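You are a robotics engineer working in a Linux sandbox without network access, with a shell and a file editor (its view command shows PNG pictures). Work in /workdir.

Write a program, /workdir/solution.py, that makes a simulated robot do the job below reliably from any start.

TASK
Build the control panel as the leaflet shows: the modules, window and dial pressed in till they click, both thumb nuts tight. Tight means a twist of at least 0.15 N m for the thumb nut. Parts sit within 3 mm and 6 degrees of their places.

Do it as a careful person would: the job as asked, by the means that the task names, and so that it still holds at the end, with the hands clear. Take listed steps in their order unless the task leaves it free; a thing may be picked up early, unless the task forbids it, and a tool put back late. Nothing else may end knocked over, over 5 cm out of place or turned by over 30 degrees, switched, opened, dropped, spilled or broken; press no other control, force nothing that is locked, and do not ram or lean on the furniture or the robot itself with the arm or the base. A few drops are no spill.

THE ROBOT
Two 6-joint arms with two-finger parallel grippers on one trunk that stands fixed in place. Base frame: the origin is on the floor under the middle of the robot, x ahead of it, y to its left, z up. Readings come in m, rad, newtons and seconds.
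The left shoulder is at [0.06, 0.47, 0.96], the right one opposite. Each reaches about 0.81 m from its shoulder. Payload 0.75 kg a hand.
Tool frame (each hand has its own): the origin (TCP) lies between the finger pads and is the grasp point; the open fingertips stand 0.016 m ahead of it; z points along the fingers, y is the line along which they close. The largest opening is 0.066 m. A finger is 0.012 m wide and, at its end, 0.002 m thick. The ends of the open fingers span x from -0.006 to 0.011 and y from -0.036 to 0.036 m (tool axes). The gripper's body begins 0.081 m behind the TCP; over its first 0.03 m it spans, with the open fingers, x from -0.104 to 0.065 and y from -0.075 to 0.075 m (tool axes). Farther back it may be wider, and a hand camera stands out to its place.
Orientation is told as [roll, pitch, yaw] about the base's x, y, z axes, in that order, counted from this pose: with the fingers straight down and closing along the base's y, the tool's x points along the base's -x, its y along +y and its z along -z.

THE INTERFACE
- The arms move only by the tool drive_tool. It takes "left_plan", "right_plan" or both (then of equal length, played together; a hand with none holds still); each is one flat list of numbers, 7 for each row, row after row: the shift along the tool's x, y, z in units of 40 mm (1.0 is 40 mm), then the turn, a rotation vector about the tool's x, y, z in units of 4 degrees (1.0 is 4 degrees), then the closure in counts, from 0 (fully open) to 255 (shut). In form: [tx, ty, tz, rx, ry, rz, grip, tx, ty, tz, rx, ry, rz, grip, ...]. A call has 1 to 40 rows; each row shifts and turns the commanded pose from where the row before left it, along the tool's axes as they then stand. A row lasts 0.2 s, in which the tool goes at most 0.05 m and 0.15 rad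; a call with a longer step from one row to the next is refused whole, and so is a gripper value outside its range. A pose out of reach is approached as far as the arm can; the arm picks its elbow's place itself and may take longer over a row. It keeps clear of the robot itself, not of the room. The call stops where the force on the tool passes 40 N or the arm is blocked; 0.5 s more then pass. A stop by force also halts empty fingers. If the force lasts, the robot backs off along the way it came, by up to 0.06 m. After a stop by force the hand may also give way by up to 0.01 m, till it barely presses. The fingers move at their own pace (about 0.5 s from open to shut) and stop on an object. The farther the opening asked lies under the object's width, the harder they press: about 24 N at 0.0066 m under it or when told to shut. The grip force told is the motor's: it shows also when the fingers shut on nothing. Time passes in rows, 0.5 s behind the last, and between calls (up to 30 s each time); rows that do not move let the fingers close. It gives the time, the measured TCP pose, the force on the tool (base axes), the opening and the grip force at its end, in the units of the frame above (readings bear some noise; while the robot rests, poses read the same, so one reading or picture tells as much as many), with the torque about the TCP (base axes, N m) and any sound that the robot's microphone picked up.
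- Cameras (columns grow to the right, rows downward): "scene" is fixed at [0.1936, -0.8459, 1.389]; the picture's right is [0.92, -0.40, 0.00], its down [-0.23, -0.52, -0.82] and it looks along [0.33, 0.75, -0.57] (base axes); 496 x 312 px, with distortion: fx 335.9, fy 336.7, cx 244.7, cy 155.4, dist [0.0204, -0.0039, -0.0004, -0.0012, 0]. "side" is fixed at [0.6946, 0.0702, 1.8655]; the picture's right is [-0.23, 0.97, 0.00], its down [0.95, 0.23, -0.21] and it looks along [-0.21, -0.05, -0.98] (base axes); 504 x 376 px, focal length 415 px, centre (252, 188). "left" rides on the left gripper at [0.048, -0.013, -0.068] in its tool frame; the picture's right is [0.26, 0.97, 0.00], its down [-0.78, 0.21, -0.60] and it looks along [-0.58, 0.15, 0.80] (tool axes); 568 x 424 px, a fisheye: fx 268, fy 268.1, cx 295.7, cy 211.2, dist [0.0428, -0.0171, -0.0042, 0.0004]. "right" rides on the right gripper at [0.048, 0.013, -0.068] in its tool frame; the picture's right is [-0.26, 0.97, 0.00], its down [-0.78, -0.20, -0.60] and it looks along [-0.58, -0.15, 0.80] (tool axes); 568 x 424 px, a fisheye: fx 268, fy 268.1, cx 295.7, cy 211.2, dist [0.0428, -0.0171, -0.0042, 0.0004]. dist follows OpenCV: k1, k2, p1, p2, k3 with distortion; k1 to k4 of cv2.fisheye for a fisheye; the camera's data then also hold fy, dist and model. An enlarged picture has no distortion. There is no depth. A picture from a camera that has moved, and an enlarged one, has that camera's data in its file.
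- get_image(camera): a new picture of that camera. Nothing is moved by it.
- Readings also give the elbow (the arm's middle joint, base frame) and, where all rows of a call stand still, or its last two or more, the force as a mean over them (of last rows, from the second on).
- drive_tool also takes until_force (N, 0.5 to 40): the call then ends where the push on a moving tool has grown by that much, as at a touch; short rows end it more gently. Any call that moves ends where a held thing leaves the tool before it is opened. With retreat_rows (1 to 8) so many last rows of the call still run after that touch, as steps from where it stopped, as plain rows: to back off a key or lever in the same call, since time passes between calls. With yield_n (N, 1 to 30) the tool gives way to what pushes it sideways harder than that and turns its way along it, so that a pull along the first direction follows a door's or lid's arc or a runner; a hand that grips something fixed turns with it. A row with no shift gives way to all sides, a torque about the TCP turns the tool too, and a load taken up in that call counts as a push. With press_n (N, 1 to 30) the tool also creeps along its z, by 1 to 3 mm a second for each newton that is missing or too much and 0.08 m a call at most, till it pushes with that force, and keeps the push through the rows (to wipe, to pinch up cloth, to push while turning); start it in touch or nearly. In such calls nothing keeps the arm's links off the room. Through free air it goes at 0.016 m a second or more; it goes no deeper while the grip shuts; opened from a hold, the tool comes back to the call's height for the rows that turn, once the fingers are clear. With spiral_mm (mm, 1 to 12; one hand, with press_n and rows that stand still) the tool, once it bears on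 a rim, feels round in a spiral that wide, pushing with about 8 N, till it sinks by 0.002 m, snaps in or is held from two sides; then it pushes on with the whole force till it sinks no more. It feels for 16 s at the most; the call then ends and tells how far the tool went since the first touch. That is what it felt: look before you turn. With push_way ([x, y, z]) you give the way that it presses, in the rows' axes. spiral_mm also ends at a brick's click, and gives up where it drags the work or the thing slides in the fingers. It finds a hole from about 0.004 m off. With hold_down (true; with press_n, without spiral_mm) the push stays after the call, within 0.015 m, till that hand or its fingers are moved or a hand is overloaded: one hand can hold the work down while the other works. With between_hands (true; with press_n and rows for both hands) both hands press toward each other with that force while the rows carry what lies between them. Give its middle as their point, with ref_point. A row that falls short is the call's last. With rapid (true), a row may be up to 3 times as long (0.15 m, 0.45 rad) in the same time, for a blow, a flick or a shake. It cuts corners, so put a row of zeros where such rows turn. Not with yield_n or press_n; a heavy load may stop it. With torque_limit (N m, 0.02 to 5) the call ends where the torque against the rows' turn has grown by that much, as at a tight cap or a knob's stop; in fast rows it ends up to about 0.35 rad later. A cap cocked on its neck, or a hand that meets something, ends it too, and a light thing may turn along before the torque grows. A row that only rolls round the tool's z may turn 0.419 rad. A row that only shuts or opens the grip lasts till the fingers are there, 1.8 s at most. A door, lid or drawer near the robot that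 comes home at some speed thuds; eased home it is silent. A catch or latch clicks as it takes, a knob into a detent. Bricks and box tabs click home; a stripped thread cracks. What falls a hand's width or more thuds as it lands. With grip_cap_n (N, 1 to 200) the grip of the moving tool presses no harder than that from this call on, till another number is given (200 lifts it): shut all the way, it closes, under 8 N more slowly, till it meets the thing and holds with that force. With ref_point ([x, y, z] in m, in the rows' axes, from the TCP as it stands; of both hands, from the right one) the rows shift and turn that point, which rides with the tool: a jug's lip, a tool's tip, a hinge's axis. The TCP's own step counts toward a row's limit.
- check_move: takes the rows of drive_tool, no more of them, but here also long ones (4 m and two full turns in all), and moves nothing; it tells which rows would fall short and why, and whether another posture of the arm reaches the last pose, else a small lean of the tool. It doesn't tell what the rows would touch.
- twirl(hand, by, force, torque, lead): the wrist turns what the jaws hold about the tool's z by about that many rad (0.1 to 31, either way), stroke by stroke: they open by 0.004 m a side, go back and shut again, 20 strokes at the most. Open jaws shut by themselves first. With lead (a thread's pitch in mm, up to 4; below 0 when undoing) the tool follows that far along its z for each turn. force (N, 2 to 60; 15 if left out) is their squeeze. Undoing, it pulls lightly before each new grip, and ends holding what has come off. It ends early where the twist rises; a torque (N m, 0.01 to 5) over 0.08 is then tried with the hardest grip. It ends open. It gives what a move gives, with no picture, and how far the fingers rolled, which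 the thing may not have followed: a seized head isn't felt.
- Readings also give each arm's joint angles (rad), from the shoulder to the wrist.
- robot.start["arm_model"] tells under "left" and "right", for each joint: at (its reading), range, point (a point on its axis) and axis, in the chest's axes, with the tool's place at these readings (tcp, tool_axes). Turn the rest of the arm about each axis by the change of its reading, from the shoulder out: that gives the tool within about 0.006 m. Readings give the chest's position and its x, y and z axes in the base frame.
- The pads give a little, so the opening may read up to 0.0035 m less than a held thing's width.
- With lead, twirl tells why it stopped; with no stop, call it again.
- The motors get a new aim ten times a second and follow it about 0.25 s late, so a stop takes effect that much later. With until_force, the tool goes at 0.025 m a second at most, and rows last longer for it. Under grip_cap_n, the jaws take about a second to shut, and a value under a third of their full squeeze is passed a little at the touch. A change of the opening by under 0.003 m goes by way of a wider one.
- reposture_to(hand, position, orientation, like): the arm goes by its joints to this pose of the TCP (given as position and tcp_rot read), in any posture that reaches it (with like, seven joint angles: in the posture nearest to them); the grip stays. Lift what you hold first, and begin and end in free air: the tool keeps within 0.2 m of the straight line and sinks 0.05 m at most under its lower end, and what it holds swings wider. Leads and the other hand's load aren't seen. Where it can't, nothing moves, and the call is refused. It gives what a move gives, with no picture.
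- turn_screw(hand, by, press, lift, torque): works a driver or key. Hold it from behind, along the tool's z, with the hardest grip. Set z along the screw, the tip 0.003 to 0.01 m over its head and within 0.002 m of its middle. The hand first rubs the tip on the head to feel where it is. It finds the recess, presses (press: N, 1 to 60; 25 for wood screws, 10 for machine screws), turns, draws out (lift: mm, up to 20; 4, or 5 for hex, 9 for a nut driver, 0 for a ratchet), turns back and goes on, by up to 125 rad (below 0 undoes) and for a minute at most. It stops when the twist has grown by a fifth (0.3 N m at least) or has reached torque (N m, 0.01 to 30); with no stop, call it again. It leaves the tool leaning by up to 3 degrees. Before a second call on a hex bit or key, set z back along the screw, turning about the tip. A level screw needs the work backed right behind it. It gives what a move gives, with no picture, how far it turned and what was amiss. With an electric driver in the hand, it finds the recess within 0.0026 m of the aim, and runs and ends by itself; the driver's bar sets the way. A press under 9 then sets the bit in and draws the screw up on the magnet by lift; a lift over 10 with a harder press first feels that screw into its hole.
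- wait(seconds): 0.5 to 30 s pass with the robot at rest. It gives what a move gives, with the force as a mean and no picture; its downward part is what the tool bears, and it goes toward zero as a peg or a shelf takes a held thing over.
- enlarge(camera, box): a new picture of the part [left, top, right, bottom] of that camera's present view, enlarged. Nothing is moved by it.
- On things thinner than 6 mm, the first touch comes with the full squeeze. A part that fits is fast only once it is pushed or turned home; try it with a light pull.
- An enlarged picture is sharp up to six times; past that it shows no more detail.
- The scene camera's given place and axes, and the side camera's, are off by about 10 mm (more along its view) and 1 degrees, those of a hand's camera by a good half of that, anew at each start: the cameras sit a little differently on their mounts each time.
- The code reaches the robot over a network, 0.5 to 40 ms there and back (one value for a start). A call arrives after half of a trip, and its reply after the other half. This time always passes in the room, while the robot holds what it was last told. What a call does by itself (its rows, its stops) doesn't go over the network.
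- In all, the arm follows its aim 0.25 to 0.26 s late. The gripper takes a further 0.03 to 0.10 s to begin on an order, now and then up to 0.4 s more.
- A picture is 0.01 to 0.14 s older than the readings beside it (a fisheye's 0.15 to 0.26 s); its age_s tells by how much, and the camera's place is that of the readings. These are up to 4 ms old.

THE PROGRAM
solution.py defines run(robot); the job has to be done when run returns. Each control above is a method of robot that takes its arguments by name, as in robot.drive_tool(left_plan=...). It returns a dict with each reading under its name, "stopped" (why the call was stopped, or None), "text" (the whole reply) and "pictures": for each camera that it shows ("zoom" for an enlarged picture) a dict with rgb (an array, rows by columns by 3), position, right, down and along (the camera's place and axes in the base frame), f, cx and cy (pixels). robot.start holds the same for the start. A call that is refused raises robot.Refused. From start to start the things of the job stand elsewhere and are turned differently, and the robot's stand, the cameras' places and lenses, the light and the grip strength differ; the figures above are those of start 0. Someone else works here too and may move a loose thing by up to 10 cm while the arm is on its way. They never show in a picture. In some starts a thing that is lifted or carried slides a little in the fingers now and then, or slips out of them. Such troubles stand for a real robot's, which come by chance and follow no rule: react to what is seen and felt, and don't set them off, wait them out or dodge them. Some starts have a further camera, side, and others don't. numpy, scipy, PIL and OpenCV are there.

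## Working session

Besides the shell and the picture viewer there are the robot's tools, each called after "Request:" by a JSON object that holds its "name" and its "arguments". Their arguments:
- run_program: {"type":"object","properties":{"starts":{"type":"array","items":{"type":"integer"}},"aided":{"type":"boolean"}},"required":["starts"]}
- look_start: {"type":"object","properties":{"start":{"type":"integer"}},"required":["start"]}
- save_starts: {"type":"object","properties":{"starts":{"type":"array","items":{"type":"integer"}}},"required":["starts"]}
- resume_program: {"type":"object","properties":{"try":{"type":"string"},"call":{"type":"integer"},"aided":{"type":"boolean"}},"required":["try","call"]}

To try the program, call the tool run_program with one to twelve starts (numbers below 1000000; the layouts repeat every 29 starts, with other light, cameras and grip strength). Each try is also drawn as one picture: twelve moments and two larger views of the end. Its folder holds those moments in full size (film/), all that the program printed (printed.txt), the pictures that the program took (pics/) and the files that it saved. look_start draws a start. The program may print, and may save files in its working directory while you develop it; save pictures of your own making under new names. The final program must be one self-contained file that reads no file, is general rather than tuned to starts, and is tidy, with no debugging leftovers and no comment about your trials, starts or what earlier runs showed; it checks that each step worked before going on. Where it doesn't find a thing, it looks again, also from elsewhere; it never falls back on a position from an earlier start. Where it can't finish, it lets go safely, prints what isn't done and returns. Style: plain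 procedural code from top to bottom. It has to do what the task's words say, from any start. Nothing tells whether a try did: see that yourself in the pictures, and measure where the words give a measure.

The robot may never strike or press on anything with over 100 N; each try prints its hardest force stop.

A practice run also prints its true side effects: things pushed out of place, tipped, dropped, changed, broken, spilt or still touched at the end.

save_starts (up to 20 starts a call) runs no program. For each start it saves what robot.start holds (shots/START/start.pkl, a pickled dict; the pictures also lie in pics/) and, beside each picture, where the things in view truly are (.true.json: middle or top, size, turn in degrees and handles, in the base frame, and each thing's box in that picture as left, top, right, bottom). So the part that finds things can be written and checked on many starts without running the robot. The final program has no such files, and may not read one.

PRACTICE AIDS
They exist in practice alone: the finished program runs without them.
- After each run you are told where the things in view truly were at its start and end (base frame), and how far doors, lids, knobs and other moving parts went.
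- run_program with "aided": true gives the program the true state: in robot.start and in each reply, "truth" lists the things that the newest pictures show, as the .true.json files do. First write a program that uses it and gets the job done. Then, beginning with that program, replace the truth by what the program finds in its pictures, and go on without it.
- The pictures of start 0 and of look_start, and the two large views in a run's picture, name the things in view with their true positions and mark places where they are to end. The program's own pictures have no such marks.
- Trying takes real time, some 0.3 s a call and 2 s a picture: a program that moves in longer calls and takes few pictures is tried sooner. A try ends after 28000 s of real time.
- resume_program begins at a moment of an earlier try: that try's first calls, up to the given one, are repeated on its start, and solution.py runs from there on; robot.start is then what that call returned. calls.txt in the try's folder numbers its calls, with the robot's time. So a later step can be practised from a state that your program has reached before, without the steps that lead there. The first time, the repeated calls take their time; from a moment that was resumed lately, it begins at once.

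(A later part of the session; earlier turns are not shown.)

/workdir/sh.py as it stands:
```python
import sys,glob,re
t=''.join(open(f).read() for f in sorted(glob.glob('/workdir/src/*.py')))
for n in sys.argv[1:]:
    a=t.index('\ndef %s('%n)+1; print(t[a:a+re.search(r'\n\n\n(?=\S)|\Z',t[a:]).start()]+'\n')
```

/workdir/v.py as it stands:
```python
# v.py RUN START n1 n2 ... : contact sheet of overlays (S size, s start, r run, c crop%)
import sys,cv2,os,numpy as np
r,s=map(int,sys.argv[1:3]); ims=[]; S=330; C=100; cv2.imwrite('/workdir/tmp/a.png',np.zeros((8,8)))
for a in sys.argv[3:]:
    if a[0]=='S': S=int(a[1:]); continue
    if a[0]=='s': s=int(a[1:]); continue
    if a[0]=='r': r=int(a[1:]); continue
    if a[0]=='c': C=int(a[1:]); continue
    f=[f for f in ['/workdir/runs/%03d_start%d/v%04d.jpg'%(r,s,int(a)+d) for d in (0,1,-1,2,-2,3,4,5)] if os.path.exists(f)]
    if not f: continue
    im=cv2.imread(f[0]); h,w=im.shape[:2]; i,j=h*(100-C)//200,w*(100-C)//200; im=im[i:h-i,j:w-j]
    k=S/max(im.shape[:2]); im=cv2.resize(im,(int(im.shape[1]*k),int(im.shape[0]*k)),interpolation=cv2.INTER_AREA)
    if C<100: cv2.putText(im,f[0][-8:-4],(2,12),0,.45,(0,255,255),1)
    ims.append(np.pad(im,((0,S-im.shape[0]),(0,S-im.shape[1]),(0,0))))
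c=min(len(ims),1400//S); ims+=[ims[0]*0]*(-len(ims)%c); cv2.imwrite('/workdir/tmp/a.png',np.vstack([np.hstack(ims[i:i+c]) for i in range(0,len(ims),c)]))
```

```bash
cd /workdir; cat src/60_knowing.py
```

```text
# ---------------------------------------------------------------- keeping track of the things

def new_thing(name, pose=None):
    return dict(KINDS[name], name=name, pose=pose, seat=None, handled=False, upended=0, failed=[])


def things_named(bench, name):
    return [thing for thing in bench["things"] if thing["name"] == name]


def middle_of(thing):
    return carry(thing["pose"], thing["model"]["middle"])


def is_near(thing, point, distance):
    return thing["pose"] is not None and np.linalg.norm(middle_of(thing) - point) < distance


def is_large(thing):
    return thing["model"]["radius"] > 0.1


def neighbours(bench, thing, pose):
    """The things that may hide some of the thing at that pose."""
    return [(other["model"], other["pose"]) for other in bench["things"]
            if other is not thing and other["pose"] is not None
            and np.linalg.norm(other["pose"][:3, 3] - pose[:3, 3]) < thing["model"]["radius"] + other["model"]["radius"] + 0.04]


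def nearest_arm(bench, point):
    return min(bench["arms"], key=lambda arm: np.linalg.norm(point - arm["shoulder"])
               + 0.3 * np.linalg.norm(point - tool_pose(arm)[:3, 3]))


def travel(bench, arm, pose):
    """Takes the tool and its load over all obstacles to the pose, or as near above it as there is room."""
    for other in bench["arms"]:
        if other is not arm:
            park(other)
    hold, start = bench["hold"], tool_pose(arm)
    points = np.vstack([hand_points(gap) for gap in (arm["gap"], FULL_GAP * (1 - arm["grip"] / 255))])
    if hold:
        points = np.vstack([points, carry(inverse(hold["grip"]), hold["thing"]["model"]["skin"])])
    heights = widened(height_map(bench, [hold["thing"]] if hold else []), 15)
    heights = np.maximum(heights, bench["station"][2, 3] + 0.022)

    def least_height(tool):
        spots = carry(tool, points)
        return tool[2, 3] + (heights[cells(spots)] - spots[:, 2]).max()

    top = max(least_height(tool) for tool in between(arm, start, pose, 0.4)) + 0.018
    over = [shifted(tool, max(top - tool[2, 3], 0) * Z) for tool in (start, pose)]
    get_in_step(arm)
    move(arm, *over, pose, rest=2)
    if np.linalg.norm(difference(pose, tool_pose(arm))[:3]) > 8 * MM:
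        note(" astray", difference(pose, tool_pose(arm)) / U)
        get_in_step(arm)
        move(arm, pose, rest=2)
    if hold:
        hold["thing"]["pose"] = tool_pose(arm) @ inverse(hold["grip"])


def look_at(bench, arm, target, distance, margin, twist=0.0, lean=-5.0, roll=0.0):
    """Takes an open hand's camera to about that distance from the target, and looks."""
    heights = widened(height_map(bench), 15)
    for distance in distance + np.arange(0, 0.1, 0.01):
        pose = viewpoint(arm, target, distance, twist, lean, roll, 17)
        points = carry(pose, hand_points(FULL_GAP))
        if (points[:, 2] > heights[cells(points)] + 0.012).all():
            break
    set_gap(arm, FULL_GAP)
    travel(bench, arm, pose)
    return look(arm, target, margin)


def survey(bench, shift=0.0, twist=0.0, rows=(-0.13, 0.04)):
    """Pictures of the bench from above, apart from where the leaflet stands."""
    targets = [carry(bench["station"], np.array([x, y, 0]))
               for x in np.arange(-0.45, 0.5, 0.18) + shift for y in rows if y < 0.1 or abs(x) > 0.2]
    views = []
    for arm in bench["arms"][::-1]:
        for target in sorted((t for t in targets if t[1] * arm["shoulder"][1] > 0), key=lambda t: abs(t[1])):
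            x, y, _ = target - arm["shoulder"]
            views.append(look_at(bench, arm, target, 0.29, 0.16, twist - np.arctan2(y, x) / DEG))
    return views


def is_taken(bench, thing, pose):
    """Whether something else is known to be where the thing is guessed to be."""
    middle = carry(pose, thing["model"]["middle"])
    x, y, _ = carry(inverse(bench["station"]), middle)
    behind = middle + 0.018 * bench["station"][:3, 1]
    if abs(x) > 0.57 or bench["fixtures"][cells(behind)] > bench["station"][2, 3] + 0.012:
        return True
    if any(np.hypot(*(body["section"][0][:2] - [x, y])) < 11 * MM for body in STATION["solids"]):
        return True
    if any(name == thing["name"] and np.linalg.norm((spot - middle)[:2]) < 0.01 for name, spot in bench["mistakes"]):
        return True
    return not is_large(thing) and any(
        (np.abs(carry(inverse(other["pose"]), middle) - other["model"]["middle"]) < other["model"]["size"] / 2
         + 0.02 * np.abs(other["pose"][2, :3])).all()
        for other in bench["things"] if other["pose"] is not None and not (thing["handled"] and is_large(other)))


def search(bench, views, things):
    """Gives the things the most convincing poses that the views show for them.

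    Where two kinds claim one place, the one that has less to fall back on gets it.
    """
    options = []
    for thing in things:
        thing["pose"] = None
    for name in dict.fromkeys(thing["name"] for thing in things):
        alike, guesses, found = [thing for thing in things if thing["name"] == name], [], []
        thing = max(alike, key=lambda thing: thing["handled"])
        for score, pose in scan([views] if is_large(thing) else [[view] for view in views], thing, bench["station"]):
            known = any(np.linalg.norm(difference(pose, other)[:3]) < 8 * MM for _, other in guesses)
            if (len(guesses) < len(alike) + 7 and not known and not is_taken(bench, thing, pose)
                    and is_on_table(views, bench["station"], pose)):
                guesses.append((score, pose))
        for score, guess in guesses[:1 if is_large(thing) else None]:
            support, pose = (1, guess) if is_large(thing) else identify(views, thing, guess, neighbours(bench, thing, guess))
            if score + support > 1.45:
                found.append((score + support, pose))
        found.sort(key=lambda option: -option[0])
        middles = np.array([carry(pose, thing["model"]["middle"]) for _, pose in found])
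        scores = [score for k, (score, _) in enumerate(found) if (np.linalg.norm(middles[:k] - middles[k], axis=1) > 0.014).all()]
        spare = (scores[len(alike):] + [1.45])[0]
        options += [(score + 0.5 * max(score - spare, 0) + 0.6 * (thing["model"]["radius"] > 0.02), score, alike, pose)
                    for score, pose in found]
    for _, score, alike, pose in sorted(options, key=lambda option: -option[0]):
        thing = next((thing for thing in alike if thing["pose"] is None and not is_taken(bench, thing, pose)), None)
        if thing:
            thing["pose"] = pose
            note(" search", thing["name"], score, middle_of(thing) / MM)


def take_stock(robot):
    """Calibrates the arms, and finds the station and the things on it."""
    arms = [make_arm(robot, name) for name in ("right", "left")]
    board = calibrate_arms(arms)
    station = frame(turn(-Z * np.pi / 2), board[:3, 3] + [0.137, 0, -0.009])
    bench = {"arms": arms, "station": station, "hold": None, "mistakes": [], "sounds": [], "lane": [],
             "fixtures": np.full(MAP_SPOTS.shape[:2], station[2, 3], np.float32),
             "things": [new_thing("housing"), new_thing("circuit board", board)] + [new_thing(s[0]) for s in STEPS[1:]]}
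    for arm in arms:
        arm["rack"], arm["sounds"] = station @ RACK_CORNER, bench["sounds"]
    views = survey(bench)
    station = bench["station"] = scan([views], KINDS["station"], station, np.arange(-110, -70, 0.5) * DEG)[0][1]
    bench["fixtures"] = ground(station, MAP_SPOTS).astype(np.float32)
    stamp(bench["fixtures"], STATION, station)
    stamp(bench["fixtures"], LEAFLET, station @ LEAFLET_STAND)
    x, y = np.mgrid[-0.44:0.44:0.01, -0.21:0.1:0.01].reshape(2, -1)
    mat = carry(station, np.c_[x, y, 0 * x][np.abs(x) > 0.16])
    for arm in arms:
        arm["rack"] = station @ RACK_CORNER
        seen = [(view, pixels_of(view, mat)) for view in views if view["white"] is arm["white"]]
        colours = np.log(np.vstack([sample(v["smooth"], p[None])[0, in_sight(v, p)] for v, p in seen]) + 6)
        arm["white"][:] = np.median(colours - colours[:, 1:2], 0) + np.percentile(colours[:, 1], 70)
        note("arm", arm["errors"][:6] / DEG, arm["errors"][6:] / U, np.exp(arm["white"]))
    for large in (True, False):
        search(bench, views, [t for t in bench["things"] if t["pose"] is None and is_large(t) == large])
    return bench


def close_guesses(thing, pose, thorough):
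    """The poses to try for a thing that lies about where the pose is."""
    model = thing["model"]
    if is_large(thing):
        tilts = (0, -3, 3, -6, 6, -10, 10)[:7 if thorough else 3]
        return [nudged(pose, np.r_[rise * MM * Z, pose[:3, :3] @ [2 * a, b, yaw] * DEG])
                for rise in (0, 7, -7) for a in tilts for b in tilts for yaw in (0, -1.5, 1.5)]
    spot, foot = carry(pose, model["middle"]), carry(pose, model["skin"])[:, 2].min()
    return [pose] + [resting(model, rotation, spot, foot) for rotation in orientations(thing, 15 if thorough else 90)]


def tipped(thing, pose, angle):
    """The pose turned end over end by so many degrees."""
    return reoriented(thing["model"], pose, pose[:3, :3] @ turn(angle * DEG * Y))


def tidied(thing, pose):
    """Of the poses that look alike, the one with its top where it is thought to be, and if it is round, with its y level."""
    step = 90 if thing["upended"] and thing["model"] is PLUG else 180 if thing["reversible"] else 360
    top = thing["pose"][:3, 2] + (0 if thing["upended"] else 2) * Z
    pose = max((tipped(thing, pose, angle) for angle in range(0, 360, step)), key=lambda pose: pose[:3, 2] @ top)
    if len(thing["alike"]) >= 24:
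        pose = pose @ frame(turn(Z * np.arctan2(pose[2, 1], pose[2, 0])))
    return pose


def with_dot(view, pose):
    """The buzzer's pose with its top at the end that has the light dot, and whether an end shows at all."""
    facing = unit(view["pose"][:3, 3] - pose[:3, 3]) @ pose[:3, 2]
    ends = [pose, reoriented(BUZZER, pose, pose[:3, :3] @ turn(np.pi * X))][::1 if facing > 0 else -1]
    ring = rim((np.array([0, 0, 1, 1]), True), 0.4)[0]
    spots = (np.array([0.6, 3.6])[:, None, None] * ring + 15 * Z) * MM
    dot, face = np.median(np.log(sample(view["smooth"], pixels_of(view, carry(ends[0], spots))).mean(2) + 6), axis=1)
    note(" dot", facing, dot - face)
    return ends[int(dot - face < 0.15)], abs(facing) > 0.3


def grounded(bench, view, thing, pose):
    """The pose slid along the line of sight so that the thing neither floats nor sinks into the bench."""
    skin = carry(pose, thing["model"]["skin"])
    floating = (skin[:, 2] - widened(height_map(bench, [thing]), 6)[cells(skin)]).min() - 3 * MM
    sunk = ground(bench["station"], skin + 0.01 * unit(skin - pose[:3, 3])).min() - skin[:, 2].min() - 4 * MM
    sight = view["pose"][:3, 3] - pose[:3, 3]
    return shifted(pose, sight / sight[2] * (max(sunk, 0) - max(floating, 0)))


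def examine(bench, thing):
    """Looks closely at where the thing should be, if need be from several sides. Tells whether it is there."""
    arm, pose, model, earlier = nearest_arm(bench, middle_of(thing)), thing["pose"], thing["model"], []
    for count, *angles in ((10, 0, 0, 0), (130, 70, 12, 9), (130, -70, 12, -9), (130, 0, 22, 0)):
        view = look_at(bench, arm, carry(pose, model["middle"]), 0.14 + 0.7 * model["radius"], model["radius"] + 0.022, *angles)
        others = neighbours(bench, thing, pose)
        score, found = recognise(view, thing, close_guesses(thing, pose, False), 12, others)
        if score < 0.75:
            other = recognise(view, thing, close_guesses(thing, pose, True), 15, others, count=count // (1 + 5 * is_large(thing)))
            score, found = other if other[0] > score + 0.06 else (score, found)
        if model is PLUG:
            other = recognise(view, thing, [tipped(thing, found, 90)], 2, others)
            score, found = other if other[0] > score + 0.06 else (score, found)
        found, top_known = with_dot(view, found) if model is BUZZER else (found, True)
        found = tidied(thing, found if is_large(thing) else grounded(bench, view, thing, found))
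        middle, axis = carry(found, model["middle"]), found[:3, 2]
        note(" examine", thing["name"], arm["name"], score, (middle - middle_of(thing)) / MM,
             "tilt", np.arccos(found[2, 2]) / DEG, "foot", (carry(found, model["skin"])[:, 2].min() - bench["station"][2, 3]) / MM)
        show(view, model, found, others, score)
        agreed = any(np.linalg.norm(middle - place) < 5 * MM and axis @ way > 0.98 for place, way in earlier)
        if score > 0.72 and axis[2] > 0.98 or score > (0.72 if is_large(thing) else 0.55) and agreed and top_known:
            thing["pose"] = found
            return True
        if score > 0.55:
            earlier += [(middle, axis), (middle, -axis)][:1 + (thing["reversible"] or not top_known)]
            pose = found
    return False


def find(bench, thing):
    """Makes sure of the thing's pose: looks where it was, then round there, then over the whole bench."""
    last = None if thing["pose"] is None else middle_of(thing)
    if last is not None and examine(bench, thing):
        return
    for attempt in range(last is None, 4):
        if attempt:
            views = survey(bench, (-0.045, 0.045, 0)[attempt - 1], (-30, 30, 90)[attempt - 1], (-0.15, 0.02, 0.19))
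        else:
            last[2] = bench["station"][2, 3]
            views = [look_at(bench, nearest_arm(bench, last), last, 0.27, 0.16, twist) for twist in (-45, 45)]
        bench["mistakes"] = []
        rivals = [other for other in bench["things"] if other["seat"] is None and not is_large(other)]
        for k in range(2):
            known = [(other, other["pose"]) for other in rivals if other is not thing]
            search(bench, views, rivals if attempt > 1 and not k and not is_large(thing) else [thing])
            for other, pose in known:
                if other["pose"] is None and pose is not None and not is_taken(bench, other, pose):
                    other["pose"] = pose
            if thing["pose"] is None:
                break
            if examine(bench, thing):
                return
            bench["mistakes"].append((thing["name"], middle_of(thing)))
    thing["pose"] = None
    raise LookupError(f"the {thing['name']} isn't found")


def place_panel(bench, pose):
    """Moves the housing and all that is fitted to it."""
    for thing in bench["things"]:
        if thing["seat"] is not None:
            thing["pose"] = pose @ thing["seat"]


def panel_top(bench):
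    """The uppermost large part of the panel."""
    return [thing for thing in bench["things"] if thing["seat"] is not None and is_large(thing)][-1]


def sight_panel(bench, view):
    """Brings the panel's pose up to date from a view. Tells whether the view shows it."""
    top = panel_top(bench)
    others = neighbours(bench, top, top["pose"])
    level = frame(turn(Z * yaw_of(top["pose"])), top["pose"][:3, 3])
    for shift, angle, needed in ((7, 1.5, 0.75), (24, 9, 0.55)):
        found = seek(view, top["model"], level, shift, angle, others, 0.3)
        note(" panel", found["share"], difference(found["pose"], level) / U)
        doubt = np.linalg.inv(found["information"] + np.linalg.inv(spread(10, [0.3, 0.3, 1])))
        if found["share"] > needed and np.trace(doubt[:3, :3]) < (1.5 * MM) ** 2 and found["pose"][2, 2] > 0.999:
            place_panel(bench, found["pose"] @ inverse(top["seat"]))
            show(view, top["model"], found["pose"], others, found["share"])
            return True
    show(view, top["model"], found["pose"], others, found["share"])
    return False


def find_panel(bench):
    """Looks at the panel from above, and seeks it if it has been moved. Gives the view."""
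    top = panel_top(bench)
    for twist in (0, 60, -60):
        view = look_at(bench, nearest_arm(bench, middle_of(top)), middle_of(top), 0.26, 0.2, twist)
        if sight_panel(bench, view):
            return view
        yaws = yaw_of(top["pose"]) + np.arange(-45, 45, 1.5) * DEG
        for score, pose in scan([[view]], top, shifted(bench["station"], top["seat"][2, 3] * Z), yaws)[:1]:
            if score > 0.6:
                place_panel(bench, pose @ inverse(top["seat"]))
    raise LookupError("the housing isn't found")


def find_front(bench):
    """Turns the housing's frame so that its front is the long wall with the light label."""
    housing = bench["things"][0]
    find(bench, housing)
    if housing["pose"][0, 1] < 0:
        housing["pose"] = housing["pose"] @ frame(turn(np.pi * Z))
    x, z = np.mgrid[-60:61:2, 6:15:2] * MM
    wall = carry(housing["pose"], np.dstack([x, 0 * x - 51 * MM, z]))
    view = look_at(bench, nearest_arm(bench, wall[30, 2]), wall[30, 2], 0.2, 0.08, lean=25)
    light = np.log(sample(view["smooth"], pixels_of(view, wall)).mean(2) + 6)
    contrast = np.median(light[np.abs(x) < 0.024]) - np.median(light[np.abs(x) > 0.032])
    note(" label", contrast)
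    housing["seat"] = np.eye(4)
    if contrast < 0.2:
        housing["pose"] = housing["pose"] @ frame(turn(np.pi * Z))
```

```bash
cd /workdir; cat src/20_parts.py; python3 v.py 36 83 S330 297 300 322 326 360 416 424 428 s58 181 231 289 s87 202
```

```text
# ---------------------------------------------------------------- the kit
# A part's x runs along the panel to the right, its y to the back, its z up from its foot.

BUTTON_SPOTS = [(-24, -25), (4, -25), (32, -25), (60, -25), (94, -25), (100, 22)]
POST_SPOTS = [(-138, 0), (138, 0)]


def socket(x, y, width, depth, top):
    outer = (width + 5.7, None) if depth is None else (width + 5.35, depth + 5.35)
    inner = (width + 0.8, None if depth is None else depth + 0.8)
    return prism(x, y, *outer, 2, top, holes=[(x, y, *inner)], shade=1, weight=(1, 0.3))


def chamfered(width, height, chamfer):
    return (prism(0, 0, width, None, chamfer, height - chamfer),
            prism(0, 0, width - 2 * chamfer, None, 0, chamfer, weight=(0, 0.3)),
            prism(0, 0, width - 2 * chamfer, None, height - chamfer, height, weight=(0.3, 0)))


def digit(x):
    return prism(x, 0.3, 12.4, 16.5, 17.95, 17.95, holes=[(x, 4.3, 9.6, 5.8), (x, -3.3, 9.6, 6.5)], shade=1,
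                 weight=(0.5, 0))


STATION = shape(
    3,
    prism(0, 22, 897, 500, -9, 0, weight=(0.3, 0)),
    *[prism(x, y, 23, None, 0, 6, holes=[(x, y, 15, None)]) for x in (-310, -260, -210) for y in (-27.7, 27.7)],
    *[prism(x, -137, 8, 80, 0, 9) for x in (-98, 81)], *[prism(247.5, y, 112, 8, 0, 9) for y in (-132, 57.5)])
HOUSING = shape(
    2,
    prism(0, 0, 306, 102, 0, 19.5, holes=[(0, 0, 300, 96)]), prism(0, 0, 300, 96, 0, 3, weight=(0.3, 0)),
    *[prism(x, 0, 3, 92, 3, 8, shade=1, weight=(0.5, 0)) for x in (-80, 0, 80)],
    *[prism(x, y, width, None, foot, top, bevel) for x, y in POST_SPOTS
      for width, foot, top, bevel in ((18, 3, 8, 0), (12, 8, 30, 1.2), (5.7, 30, 45, 1))])
BOARD = shape(
    2,
    prism(0, 0, 296, 92, 0, 2, holes=[(x, y, 13, None) for x, y in POST_SPOTS], weight=(1, 0)),
    *[socket(x, y, 14, None, 11.9) for x, y in BUTTON_SPOTS],
    socket(-54, -29, 14, None, 5.9), socket(124, -28, 18, 12, 6.7), socket(32, 20, 80, 30, 6.7),
    socket(-85, 0, 28, 28, 6.7), socket(-122, 27, 20, 15, 6.7), socket(-122, -27, 20, 15, 6.7),
    prism(-35, 18, 26, 24, 2, 19, 0.6), prism(128, 34, 8, None, 2, 12, 0.6), prism(-58, 37, 8, None, 2, 12, 0.6))
FASCIA = shape(
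    2,
    prism(0, 0, 306, 102, 10, 13, weight=(1, 0),
          holes=[(-85, 0, 41.3, None), (32, 20, 71.4, 23.5), *[(x, y, 6.6, None) for x, y in POST_SPOTS],
                 *[(x, y, 15.3, None) for x, y in BUTTON_SPOTS]]),
    prism(0, 0, 306, 102, 0, 10, holes=[(0, 0, 300, 96)], weight=(0, 0.3)))
SELECTOR = shape(1, prism(0, 0, 28, 28, 0, 12, 0.6), prism(0, 0, 6, None, 12, 35.2),
                 prism(0, 0, 4.4, None, 35.2, 36, weight=(0.5, 0)))
DISPLAY = shape(1.5, prism(0, 0, 80, 30, 0, 18, 0.6), prism(0, -10, 70.6, 2.1, 17.95, 17.95, shade=1),
                digit(-19.4), digit(0.4), digit(17.4))
BUZZER = shape(0.7, *chamfered(14, 15, 1), prism(0, 0, 3.1, None, 14.97, 14.97, shade=1, weight=(2, 0)))
PLUG = shape(1, prism(0, 0, 18, 12, 0, 17, 0.6))
RELAY = shape(1, prism(0, 0, 20, 15, 0, 16, 0.6))
BUTTON = shape(0.8, *chamfered(14, 30, 1.5))
RING = shape(1, prism(0, 0, 37, None, 0, 1.5, holes=[(0, 0, 8.3, None)], weight=(0, 0)),
             prism(0, 0, 40, None, 1.5, 8.5, holes=[(0, 0, 6.8, None)]),
             prism(0, 0, 37, None, 8.5, 10, holes=[(0, 0, 8.3, None)], weight=(0.5, 0)))
NUT = shape(0.8, prism(0, 0, 14, None, 0, 4.8, holes=[(0, 0, 6.6, None)], weight=(0, 0.5)),
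            prism(0, 0, 22, None, 4.8, 15.2, weight=(1, 0.5)),
            prism(0, 0, 20.4, None, 15.2, 16, holes=[(0, 0, 6.6, None)], weight=(1, 0)))
DIAL = shape(1.5, prism(0, 0, 45.9, None, 0, 18.1, weight=(0.7, 1)), prism(0, 0, 42, None, 18.1, 20, weight=(0.2, 0)))
WINDOW = shape(1.5, prism(0, 0, 70, 22, 0, 3, weight=(0, 0)), prism(0, 0, 80, 32, 3, 10.7, holes=[(0, 0, 71.4, 23)]))
LANE = shape(20, prism(0, 0, 326, 122, 0, 20))
LEAFLET = shape(20, prism(0, 150, 440, 300, -4, 0))
RACK_CORNER = frame(None, np.array([600, 0, 0]) * MM)
LEAFLET_STAND = frame(turn(60 * DEG * X), np.array([-30, 116, 0]) * MM)


def kind(model, folds, colour, pinches=(), ups=(Z,), reversible=False):
    """A kind of thing. It looks the same in so many turns about its z, or in all if folds is 0.

    colour bounds its redness, blueness and lightness, as logarithms against the mat's.
    A pinch is a place to grip it: middle, the closing line's angles from its y, width, drawback.
    ups are the axes that may point upward while it lies about. A reversible thing looks the same upside down.
    """
    alike = np.array([frame(turn(Z * yaw)) for yaw in np.linspace(0, 2 * np.pi, folds or 24, endpoint=False)])
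    return {"model": model, "folds": folds, "colour": np.reshape(colour, (3, 2)), "pinches": pinches, "ups": ups,
            "reversible": reversible, "alike": alike}


def box_pinches(width, depth, height):
    return [((0, 0, height), (90, 270), width, 0), ((0, 0, height), ACROSS, depth, 0)]


ACROSS, ANY_WAY = (0, 180), range(0, 360, 15)
PALE_GREY = (-0.04, 0.04, 0.035, 0.12, -1.0, 1.2)
BUTTON_PINCHES = [((0, 0, 20), ANY_WAY, 14, 0)]
KINDS = {
    "station": kind(STATION, 1, (-0.2, 0.2, -0.2, 0.2, -1.0, 1.0)),
    "housing": kind(HOUSING, 2, (-0.12, 0.04, 0.04, 0.2, -2.5, 0.0)),
    "circuit board": kind(BOARD, 1, (-2.0, -0.15, -1.0, -0.06, -2.0, 0.5),
                          [((x, -25, 7.5), range(half - 45, half + 46, 15), 19.7, abs(x) / 60)
                           for x in (-24, 4, 32) for half in ACROSS]),
    "fascia": kind(FASCIA, 1, (0.0, 0.06, -0.03, 0.05, -0.2, 1.2),
                   [((x, y, 10), ACROSS, width, drawback + x / 40)
                    for x in (13, 30) for y, width, drawback in ((41.4, 19.3, 0), (-21.4, 59.3, 1))]),
    "selector switch": kind(SELECTOR, 4, (0.225, 0.6, -0.7, -0.05, -1.8, 0.4),
                            box_pinches(28, 28, 10) + [((0, 0, z), ANY_WAY, 6, z / 10 - 1) for z in (20, 29)], (Z, X)),
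    "display": kind(DISPLAY, 1, (-0.25, 0.04, 0.04, 0.25, -3.5, 0.1),
                    [((x, 0, 13), ACROSS, 30, abs(x) / 25) for x in (-20, 0, 20)], (Z, Y)),
    "buzzer": kind(BUZZER, 0, (-0.14, 0.07, -0.01, 0.15, -3.5, -0.1), [((0, 0, 11.5), ANY_WAY, 14, 0)], (Z, X)),
    "coding plug": kind(PLUG, 2, (0.35, 0.85, -2.0, -0.17, -1.8, 0.7), box_pinches(18, 12, 12.5), (Z, X, Y), True),
    "relay": kind(RELAY, 2, (-2.0, -0.04, 0.22, 1.2, -2.0, 0.7), box_pinches(20, 15, 12), (Z, X, Y), True),
    "grey button": kind(BUTTON, 0, PALE_GREY, BUTTON_PINCHES, (Z, X), True),
    "green button": kind(BUTTON, 0, (-2.0, -0.3, -1.2, -0.18, -1.5, 0.8), BUTTON_PINCHES, (Z, X), True),
    "red button": kind(BUTTON, 0, (0.35, 2.0, -0.28, 0.15, -2.5, 0.5), BUTTON_PINCHES, (Z, X), True),
    "light ring": kind(RING, 0, (-0.16, -0.04, 0.05, 0.16, -0.7, 1.2), [((0, 0, 5.5), ANY_WAY, 40, 0)], (Z,), True),
    "thumb nut": kind(NUT, 0, (-0.01, 0.2, -0.15, 0.11, -2.0, 1.2), [((0, 0, 9), ANY_WAY, 22, 0)], (Z, X)),
    "dial": dict(kind(DIAL, 0, PALE_GREY, [((0, 0, 11), ANY_WAY, 46, 0)]), alike=np.eye(4)[None]),
    "window": kind(WINDOW, 2, (-0.25, 0.06, -0.08, 0.2, -3.5, -0.6),
                   [((x, 0, 7.5), ACROSS, 32, abs(x) / 25) for x in (-20, 0, 20)]),
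}

# The leaflet's steps: the part, and its seat in the housing's frame in mm.
STEPS = [
    ("circuit board", (0, 0, 8)),
    ("selector switch", (-85, 0, 10)), ("display", (32, 20, 10)),
    ("buzzer", (-54, -29, 10)), ("coding plug", (124, -28, 10)), ("relay", (-122, 27, 10)), ("relay", (-122, -27, 10)),
    *[(colour + " button", (x, y, 10)) for colour, (x, y) in zip(["grey"] * 4 + ["green", "red"], BUTTON_SPOTS)],
    ("light ring", (-85, 0, 22)),
    ("fascia", (0, 0, 20)),
    *[("thumb nut", (x, y, 33)) for x, y in POST_SPOTS],
    ("dial", (-85, 0, 34)), ("window", (32, 20, 30)),
][ WARN:0@0.007] global loadsave.cpp:1063 imwrite_ Unsupported depth image for selected encoder is fallbacked to CV_8U.
```

View /workdir/tmp/a.png

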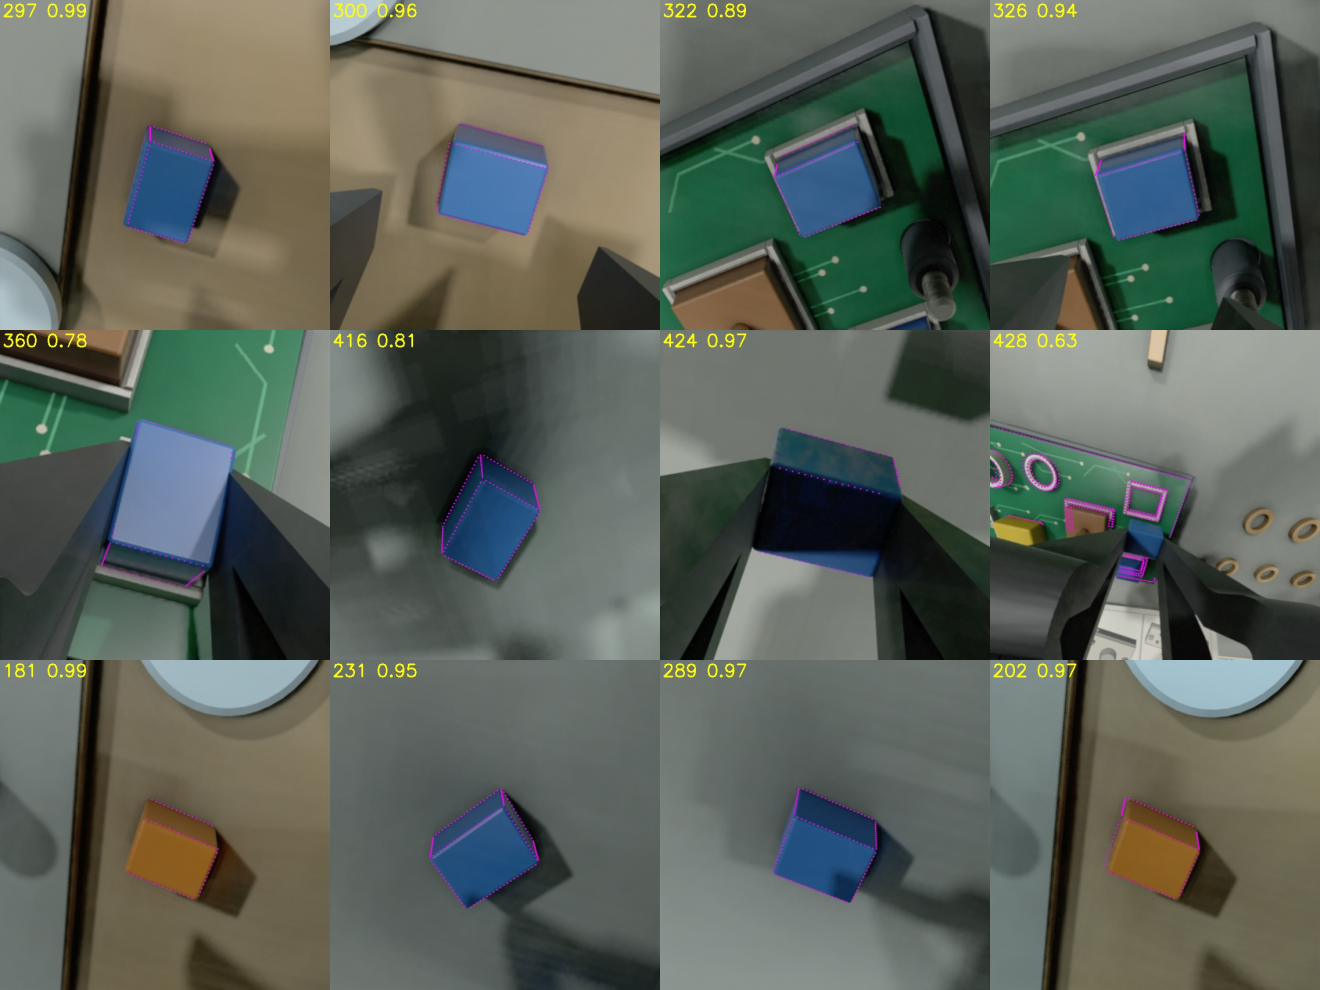

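```bash
cd /workdir; cat src/30_vision.py; python3 sh.py recognise orientations resting reoriented identify; cat dev/rp.py
```

```text
# ---------------------------------------------------------------- fitting shapes to pictures

def project(view, points):
    """Pixels of points that are given in the camera's frame."""
    return points[..., :2] / np.maximum(points[..., 2:], 1e-3) * view["f"] + view["centre"]


def on_level(view, pixels, height):
    """Where the rays through the pixels meet the level at that height."""
    rays = np.c_[(pixels - view["centre"]) / view["f"], np.ones(len(pixels))] @ view["pose"][:3, :3].T
    eye = view["pose"][:3, 3]
    return eye + rays * ((height - eye[2]) / np.minimum(rays[:, 2:], -1e-3))


def sample(image, pixels):
    pixels = pixels.astype(np.float32)
    return cv2.remap(image, pixels[..., 0], pixels[..., 1], cv2.INTER_LINEAR, borderMode=cv2.BORDER_REPLICATE)


def in_sight(view, pixels):
    """Which pixels lie in the picture and not on the hand's own fingers."""
    height, width = view["free"].shape
    column, row = np.round(pixels).astype(int).T
    inside = (column > 2) & (column < width - 3) & (row > 2) & (row < height - 3)
    return inside & view["free"][np.clip(row, 0, height - 1), np.clip(column, 0, width - 1)]


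def outline(view, model, pose, others=(), limit=600, clip=True):
    """The model's visible edge points, their normals in the picture, their shades and weights."""
    to_camera = inverse(view["pose"]) @ pose
    eye = inverse(to_camera)[:3, 3]
    edges = model["edges"]
    points, keep = edge_points(edges, eye)
    seen = carry(to_camera, points)
    keep &= seen[:, 2] > 0.02
    if clip:
        keep &= in_sight(view, project(view, seen))
    index = np.flatnonzero(keep)
    if len(index) > limit:
        index = index[np.linspace(0, len(index) - 1, limit).astype(int)]
    index = index[~hidden(model, points[index], eye)]
    for other_model, other_pose in others:
        over = inverse(other_pose) @ pose
        index = index[~hidden(other_model, carry(over, points[index]), carry(over, eye))]
    edges, seen = edges[index], seen[index]
    pixels = project(view, seen)
    along = unit(project(view, seen + 1e-4 * edges[:, 3:6] @ to_camera[:3, :3].T) - pixels)
    outward = project(view, seen + 1e-4 * edges[:, 6:9] @ to_camera[:3, :3].T) - pixels
    normals = along[:, ::-1] * [1, -1]
    normals[(normals * outward).sum(1) < 0] *= -1
    return {"index": index, "points": points[index], "pixels": pixels, "normals": normals,
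            "shade": edges[:, 13], "weight": edges[:, 14]}


def edge_candidates(view, line, reach):
    """The edges in the picture along each normal: their offsets in pixels and strengths from 0 to 1."""
    steps = np.arange(-reach - 2, reach + 3)
    normals = line["normals"]
    spots = line["pixels"][:, None] + steps[:, None] * normals[:, None]
    aside = 1.6 * normals[:, None, ::-1] * [1, -1]
    profile = sum(sample(view["smooth"], spots + k * aside) for k in (-1, 0, 1)) / 3
    slope = (profile[:, 2:] - profile[:, :-2]) / 2
    size = np.sqrt((slope ** 2).mean(2))
    size[slope.sum(2) * line["shade"][:, None] > 0] *= 0.1
    before, here, after = size[:, :-2], size[:, 1:-1], size[:, 2:]
    floor = view["noise"] + 0.012 * profile[:, 2:-2].mean(2)
    peak = (here > before) & (here >= after) & (here > floor)
    offsets = steps[2:-2] + np.clip(0.5 * (after - before) / (2 * here - before - after + 1e-6), -0.5, 0.5)
    strength = np.where(peak, (here - floor) / (here + 1.5 * floor), 0)
    best = np.argsort(-strength, axis=1)[:, :6]
    return np.take_along_axis(offsets, best, 1), np.take_along_axis(strength, best, 1)


def edge_motion(view, line, pose):
    """How far the pose has moved the outline along its normals, and the derivative by a step."""
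    arms = line["points"] @ pose[:3, :3].T
    seen = carry(inverse(view["pose"]), arms + pose[:3, 3])
    normals = line["normals"]
    moved = ((project(view, seen) - line["pixels"]) * normals).sum(1)
    slope = np.c_[normals, -(normals * seen[:, :2]).sum(1) / seen[:, 2]] * (view["f"] / seen[:, 2:])
    slope = slope @ view["pose"][:3, :3].T
    return moved, np.c_[slope, np.cross(arms, slope)]


def fit(view, model, pose, doubt, others=(), reach=12):
    """Draws the model onto the edges of the picture, held to the given pose as its doubt says.

    Gives the pose, the information that the picture adds, and the share of the outline that lies on an edge.
    """
    stiffness, prior = np.linalg.inv(doubt), pose
    for reach, widths in ((reach, np.geomspace(reach / 2, 1.6, 8)), (5, (2.0, 1.5, 1.2, 1.0, 1.0))):
        line = outline(view, model, pose, others)
        if len(line["points"]) < 16:
            return {"pose": pose, "information": np.zeros((6, 6)), "share": 0.0}
        offsets, strength = edge_candidates(view, line, int(reach))
        for width in widths:
            moved, slope = edge_motion(view, line, pose)
            misses = offsets - moved[:, None]
            votes = strength * np.exp(-0.5 * (misses / width) ** 2)
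            total = votes.sum(1)
            weights = line["weight"] / (total + 0.15) * min(1.0, 60 / len(total)) / (0.6 * width) ** 2
            information = slope.T @ (slope * (weights * total)[:, None])
            pull = slope.T @ (weights * (votes * misses).sum(1)) + stiffness @ difference(prior, pose)
            pose = nudged(pose, np.linalg.solve(information + stiffness, pull))
    found = (np.minimum(3 * strength, 1) * np.exp(-0.5 * (misses / 1.5) ** 2)).max(1)
    return {"pose": pose, "information": information, "share": np.average(found, weights=line["weight"])}


def directions(image, noise):
    """The direction of the edge at each pixel as a doubled angle, weighted by its clearness."""
    dx, dy = (cv2.Sobel(image, cv2.CV_32F, *order, scale=1 / 8) for order in ((1, 0), (0, 1)))
    xx, yy, xy, light = (v @ np.full(3, 1 / 3, np.float32) for v in (dx * dx, dy * dy, dx * dy, image))
    doubled = np.dstack([xx - yy, 2 * xy]) / (xx + yy + (noise + 0.03 * light) ** 2)[..., None]
    return cv2.GaussianBlur(doubled, (0, 0), 0.7)


def direction_map(view, shrink):
    if shrink not in view["maps"]:
        image = cv2.resize(view["smooth"], None, fx=1 / shrink, fy=1 / shrink, interpolation=cv2.INTER_AREA)
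        free = cv2.resize(view["free"].astype(np.float32), image.shape[1::-1], interpolation=cv2.INTER_AREA)
        view["maps"][shrink] = directions(image, view["noise"]) * free[..., None]
    return view["maps"][shrink]


def slide(view, model, pose, radius, shrink, others=()):
    """Slides the model's outline up to radius pixels over the picture; gives the best score and pose."""
    line = outline(view, model, pose, others, limit=260)
    if len(line["index"]) < 12:
        return -1.0, pose
    span = int(np.ceil(radius / shrink))
    padded = np.pad(direction_map(view, shrink), ((span + 1,) * 2, (span + 1,) * 2, (0, 0)))
    nx, ny = line["normals"].T
    wanted = (np.c_[nx * nx - ny * ny, 2 * nx * ny] * line["weight"][:, None]).astype(np.float32)
    column, row = (np.round((line["pixels"] + 0.5) / shrink - 0.5).astype(int) + 1).T
    windows = np.lib.stride_tricks.sliding_window_view(padded, (2 * span + 1,) * 2, axis=(0, 1))
    scores = np.tensordot(wanted, windows[row, column], 2) / line["weight"].sum()
    steps = np.arange(-span, span + 1)
    scores -= 0.04 * (steps[:, None] ** 2 + steps ** 2) / span ** 2
    i, j = np.unravel_index(np.argmax(scores), scores.shape)
    middle = line["pixels"].mean(0) - view["centre"]
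    rays = unit(np.array([[*middle, view["f"]], [*(middle + shrink * steps[[j, i]]), view["f"]]]))
    depth = carry(inverse(view["pose"]) @ pose, line["points"]).mean(0)
    return float(scores[i, j]), shifted(pose, view["pose"][:3, :3] @ (rays[1] - rays[0]) * np.linalg.norm(depth))


def seek(view, model, pose, shift, angle, others=(), tilt=2.0):
    """Fits a large model that may be shift mm from the pose in any direction, and turned by angle degrees."""
    sight = pose[:3, 3] - view["pose"][:3, 3]
    radius = shift * MM * view["f"] / np.linalg.norm(sight)
    guesses = [nudged(pose, np.r_[depth * MM * unit(sight), yaw * DEG * Z])
               for depth in np.linspace(-0.7, 0.7, 2 * (shift // 8) + 1) * shift * (shift >= 8)
               for yaw in np.linspace(-angle, angle, 2 * int(angle / 1.5) + 1)]
    slid = sorted((slide(view, model, guess, radius, 3, others) for guess in guesses), key=lambda s: -s[0])
    return max((fit(view, model, guess, spread(shift, [tilt, tilt, max(angle, tilt)]), others) for _, guess in slid[:3]),
               key=lambda found: found["share"])


def make_view(picture, pose):
    """Prepares an enlarged picture, taken by a camera at pose, for fitting."""
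    image = picture["rgb"].astype(np.float32)
    smooth = cv2.GaussianBlur(image, (0, 0), 0.8)
    noise = 1.5 * float(np.median(np.abs(smooth[::4, 2:] - smooth[::4, :-2])))
    return {"smooth": smooth, "noise": max(noise, 0.3), "f": picture["f"], "pose": pose, "maps": {},
            "centre": np.array([picture["cx"], picture["cy"]]) - 0.5, "free": np.ones(image.shape[:2], bool)}
def recognise(view, kind, guesses, shift, others=(), doubt=spread(4, 8), count=10):
    """The best of the guesses, each free to be shift mm off. The first, and so many promising ones, are fitted.

    Gives how convincing it is, and its pose.
    """
    model = kind["model"]
    scale = view["f"] / np.linalg.norm(carry(guesses[0], model["middle"]) - view["pose"][:3, 3])
    shrink = int(np.clip(min(model["radius"], 0.025) * scale / 18, 2, 8))
    slid = [slide(view, model, guess, shift * MM * scale, shrink, others) for guess in guesses]
    best = sorted(slid, key=lambda s: -s[0] - likeliness(kind, s[1]))[:count]
    doubt, results = doubt / (1 + (0.4 * MM * scale) ** 2), []
    for pose, favour in [(guesses[0], 0.02), (slid[0][1], 0.02)] + [(pose, 0) for _, pose in best]:
        found = fit(view, model, pose, doubt, others, 3 * shrink + 4)
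        found = fit(view, model, found["pose"], doubt, others, 8)
        score = found["share"] * min(1.0, 0.5 + 2.5 * colour_share(view, kind, found["pose"], IN_SHADOW))
        score *= 1 - buried_share(model, found["pose"], others)
        results.append((score + favour + likeliness(kind, found["pose"]), score, found["pose"]))
    _, score, pose = max(results, key=lambda r: r[0])
    return score + min(0, likeliness(kind, pose)), with_mark(view, pose) if model is DIAL else pose

def orientations(kind, step):
    """The ways in which a thing can lie, with its tilt in steps of so many degrees."""
    folds = kind["folds"]
    for tilt in np.arange(0, 91 if kind["reversible"] or len(kind["ups"]) == 1 else 181, step) * DEG:
        on_end = abs(np.sin(tilt)) < 0.01
        sides = [0] if on_end or not folds else np.arange(0, 359 / folds, step / np.sin(tilt)) * DEG
        yaws = np.arange(0, 359 / (folds or 359) if on_end else 359, 6 if kind["model"]["radius"] > 0.03 else 10) * DEG
        for side in sides:
            for yaw in yaws:
                yield turn(Z * yaw) @ turn(-Y * tilt) @ turn(-Z * side)

def resting(model, rotation, spot, height):
    """The pose of a model so turned, with its middle over the spot and its lowest point at the height."""
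    return frame(rotation, [*(spot[:2] - rotation[:2] @ model["middle"]), height - (model["skin"] @ rotation[2]).min()])

def reoriented(model, pose, rotation):
    """The pose with another rotation and the same middle."""
    return frame(rotation, carry(pose, model["middle"]) - rotation @ model["middle"])

def identify(views, kind, guess, others):
    """Fits a guess in all views that show it. Gives how convincing it is, and its pose."""
    model = kind["model"]
    middle = carry(guess, model["middle"][None])
    results = []
    for view in views:
        if in_sight(view, pixels_of(view, middle))[0]:
            pose = slide(view, model, guess, 0.005 * view["f"] / np.linalg.norm(middle - view["pose"][:3, 3]), 1, others)[1]
            found = fit(view, model, pose, spread(2, 8), others, 8)
            if found["share"]:
                stripe = model is DISPLAY and has_stripe(view, found["pose"])
                results.append((found["share"] + 0.6 * (colour_share(view, kind, found["pose"]) + stripe), found["pose"]))
    if not results:
        return 0.0, guess
    return np.mean([score for score, _ in results]), max(results, key=lambda r: r[0])[1]

# replay helpers: from rp import * ; view(run,n), state(run,n), draw(), sheet()
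import sys; sys.path.insert(0,'/workdir/dev')
import an,glob,pickle,types
from an import callpic,rundir,load
globals().update(an.lib()); U=np.repeat([MM,DEG],3); np.set_printoptions(precision=1,suppress=True,linewidth=200)
G=fit.__globals__; G['note']=lambda *a:None; G['show']=lambda *a:None; G['U']=U
def state(run,n):
    fs=sorted(glob.glob(rundir(run)+'/state*.pkl')); f=([fs[0]]+[f for f in fs if int(f[-8:-4])<=n])[-1]; b=pickle.load(open(f,'rb'))
    b['things']=[dict(KINDS[t['name']],**t) for t in b['things']]; return b
def full(b):
    K=b['station']; F=b['fixtures']=ground(K,MAP_SPOTS).astype(np.float32); stamp(F,STATION,K); stamp(F,LEAFLET,K@LEAFLET_STAND); return b
def view_of(run,n):
    p=callpic(run,n); L=an._L[run]; name=L[n][1]['camera']; a=[a for a in state(run,n)['arms'] if a['name']==name][0]
    r=[c[2] for c in L[:n] if 'left_position' in c[2]][-1]; a.setdefault('sounds',[]); take_readings(a,r)
    a['robot']=types.SimpleNamespace(enlarge=lambda **k:{'pictures':{'zoom':p}}); v=look(a,[.5,0,.75],.1); v['target']=on_level(v,np.array([v['free'].shape[::-1]])/2,.757)[0]; v['arm']=a; return v
def shown(run):
    o={}
    with open(rundir(run)+'/shown.pkl','rb') as f:
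        while True:
            try: n,k,p,ot,s=pickle.load(f); o[n]=(k,p,[(KINDS[a]['model'],b) for a,b in ot],s)
            except EOFError: return o
IM=[]
def draw(v,model,pose,text='',others=(),crop=100):
    im=(255*(np.clip(v['smooth'],0,255)/255)**.7).astype(np.uint8)[...,::-1].copy()
    if model:
        for u in outline(v,model,pose,others,limit=900)['pixels']: cv2.circle(im,tuple(int(x) for x in np.round(u*16)),12,(255,0,255),-1,cv2.LINE_AA,4)
    h,w=im.shape[:2]; i,j=h*(100-crop)//200,w*(100-crop)//200; IM.append((im[i:h-i,j:w-j],text))
def sheet(S=230):
    ims=[]
    for im,t in IM:
        k=S/max(im.shape[:2]); im=cv2.resize(im,(int(im.shape[1]*k),int(im.shape[0]*k)),interpolation=cv2.INTER_AREA); cv2.putText(im,t,(2,12),0,.45,(0,255,255),1); ims.append(np.pad(im,((0,S-im.shape[0]),(0,S-im.shape[1]),(0,0))))
    c=min(len(ims),1400//S); ims+=[ims[0]*0]*(-len(ims)%c); cv2.imwrite('/workdir/tmp/a.png',np.vstack([np.hstack(ims[i:i+c]) for i in range(0,len(ims),c)]))
```

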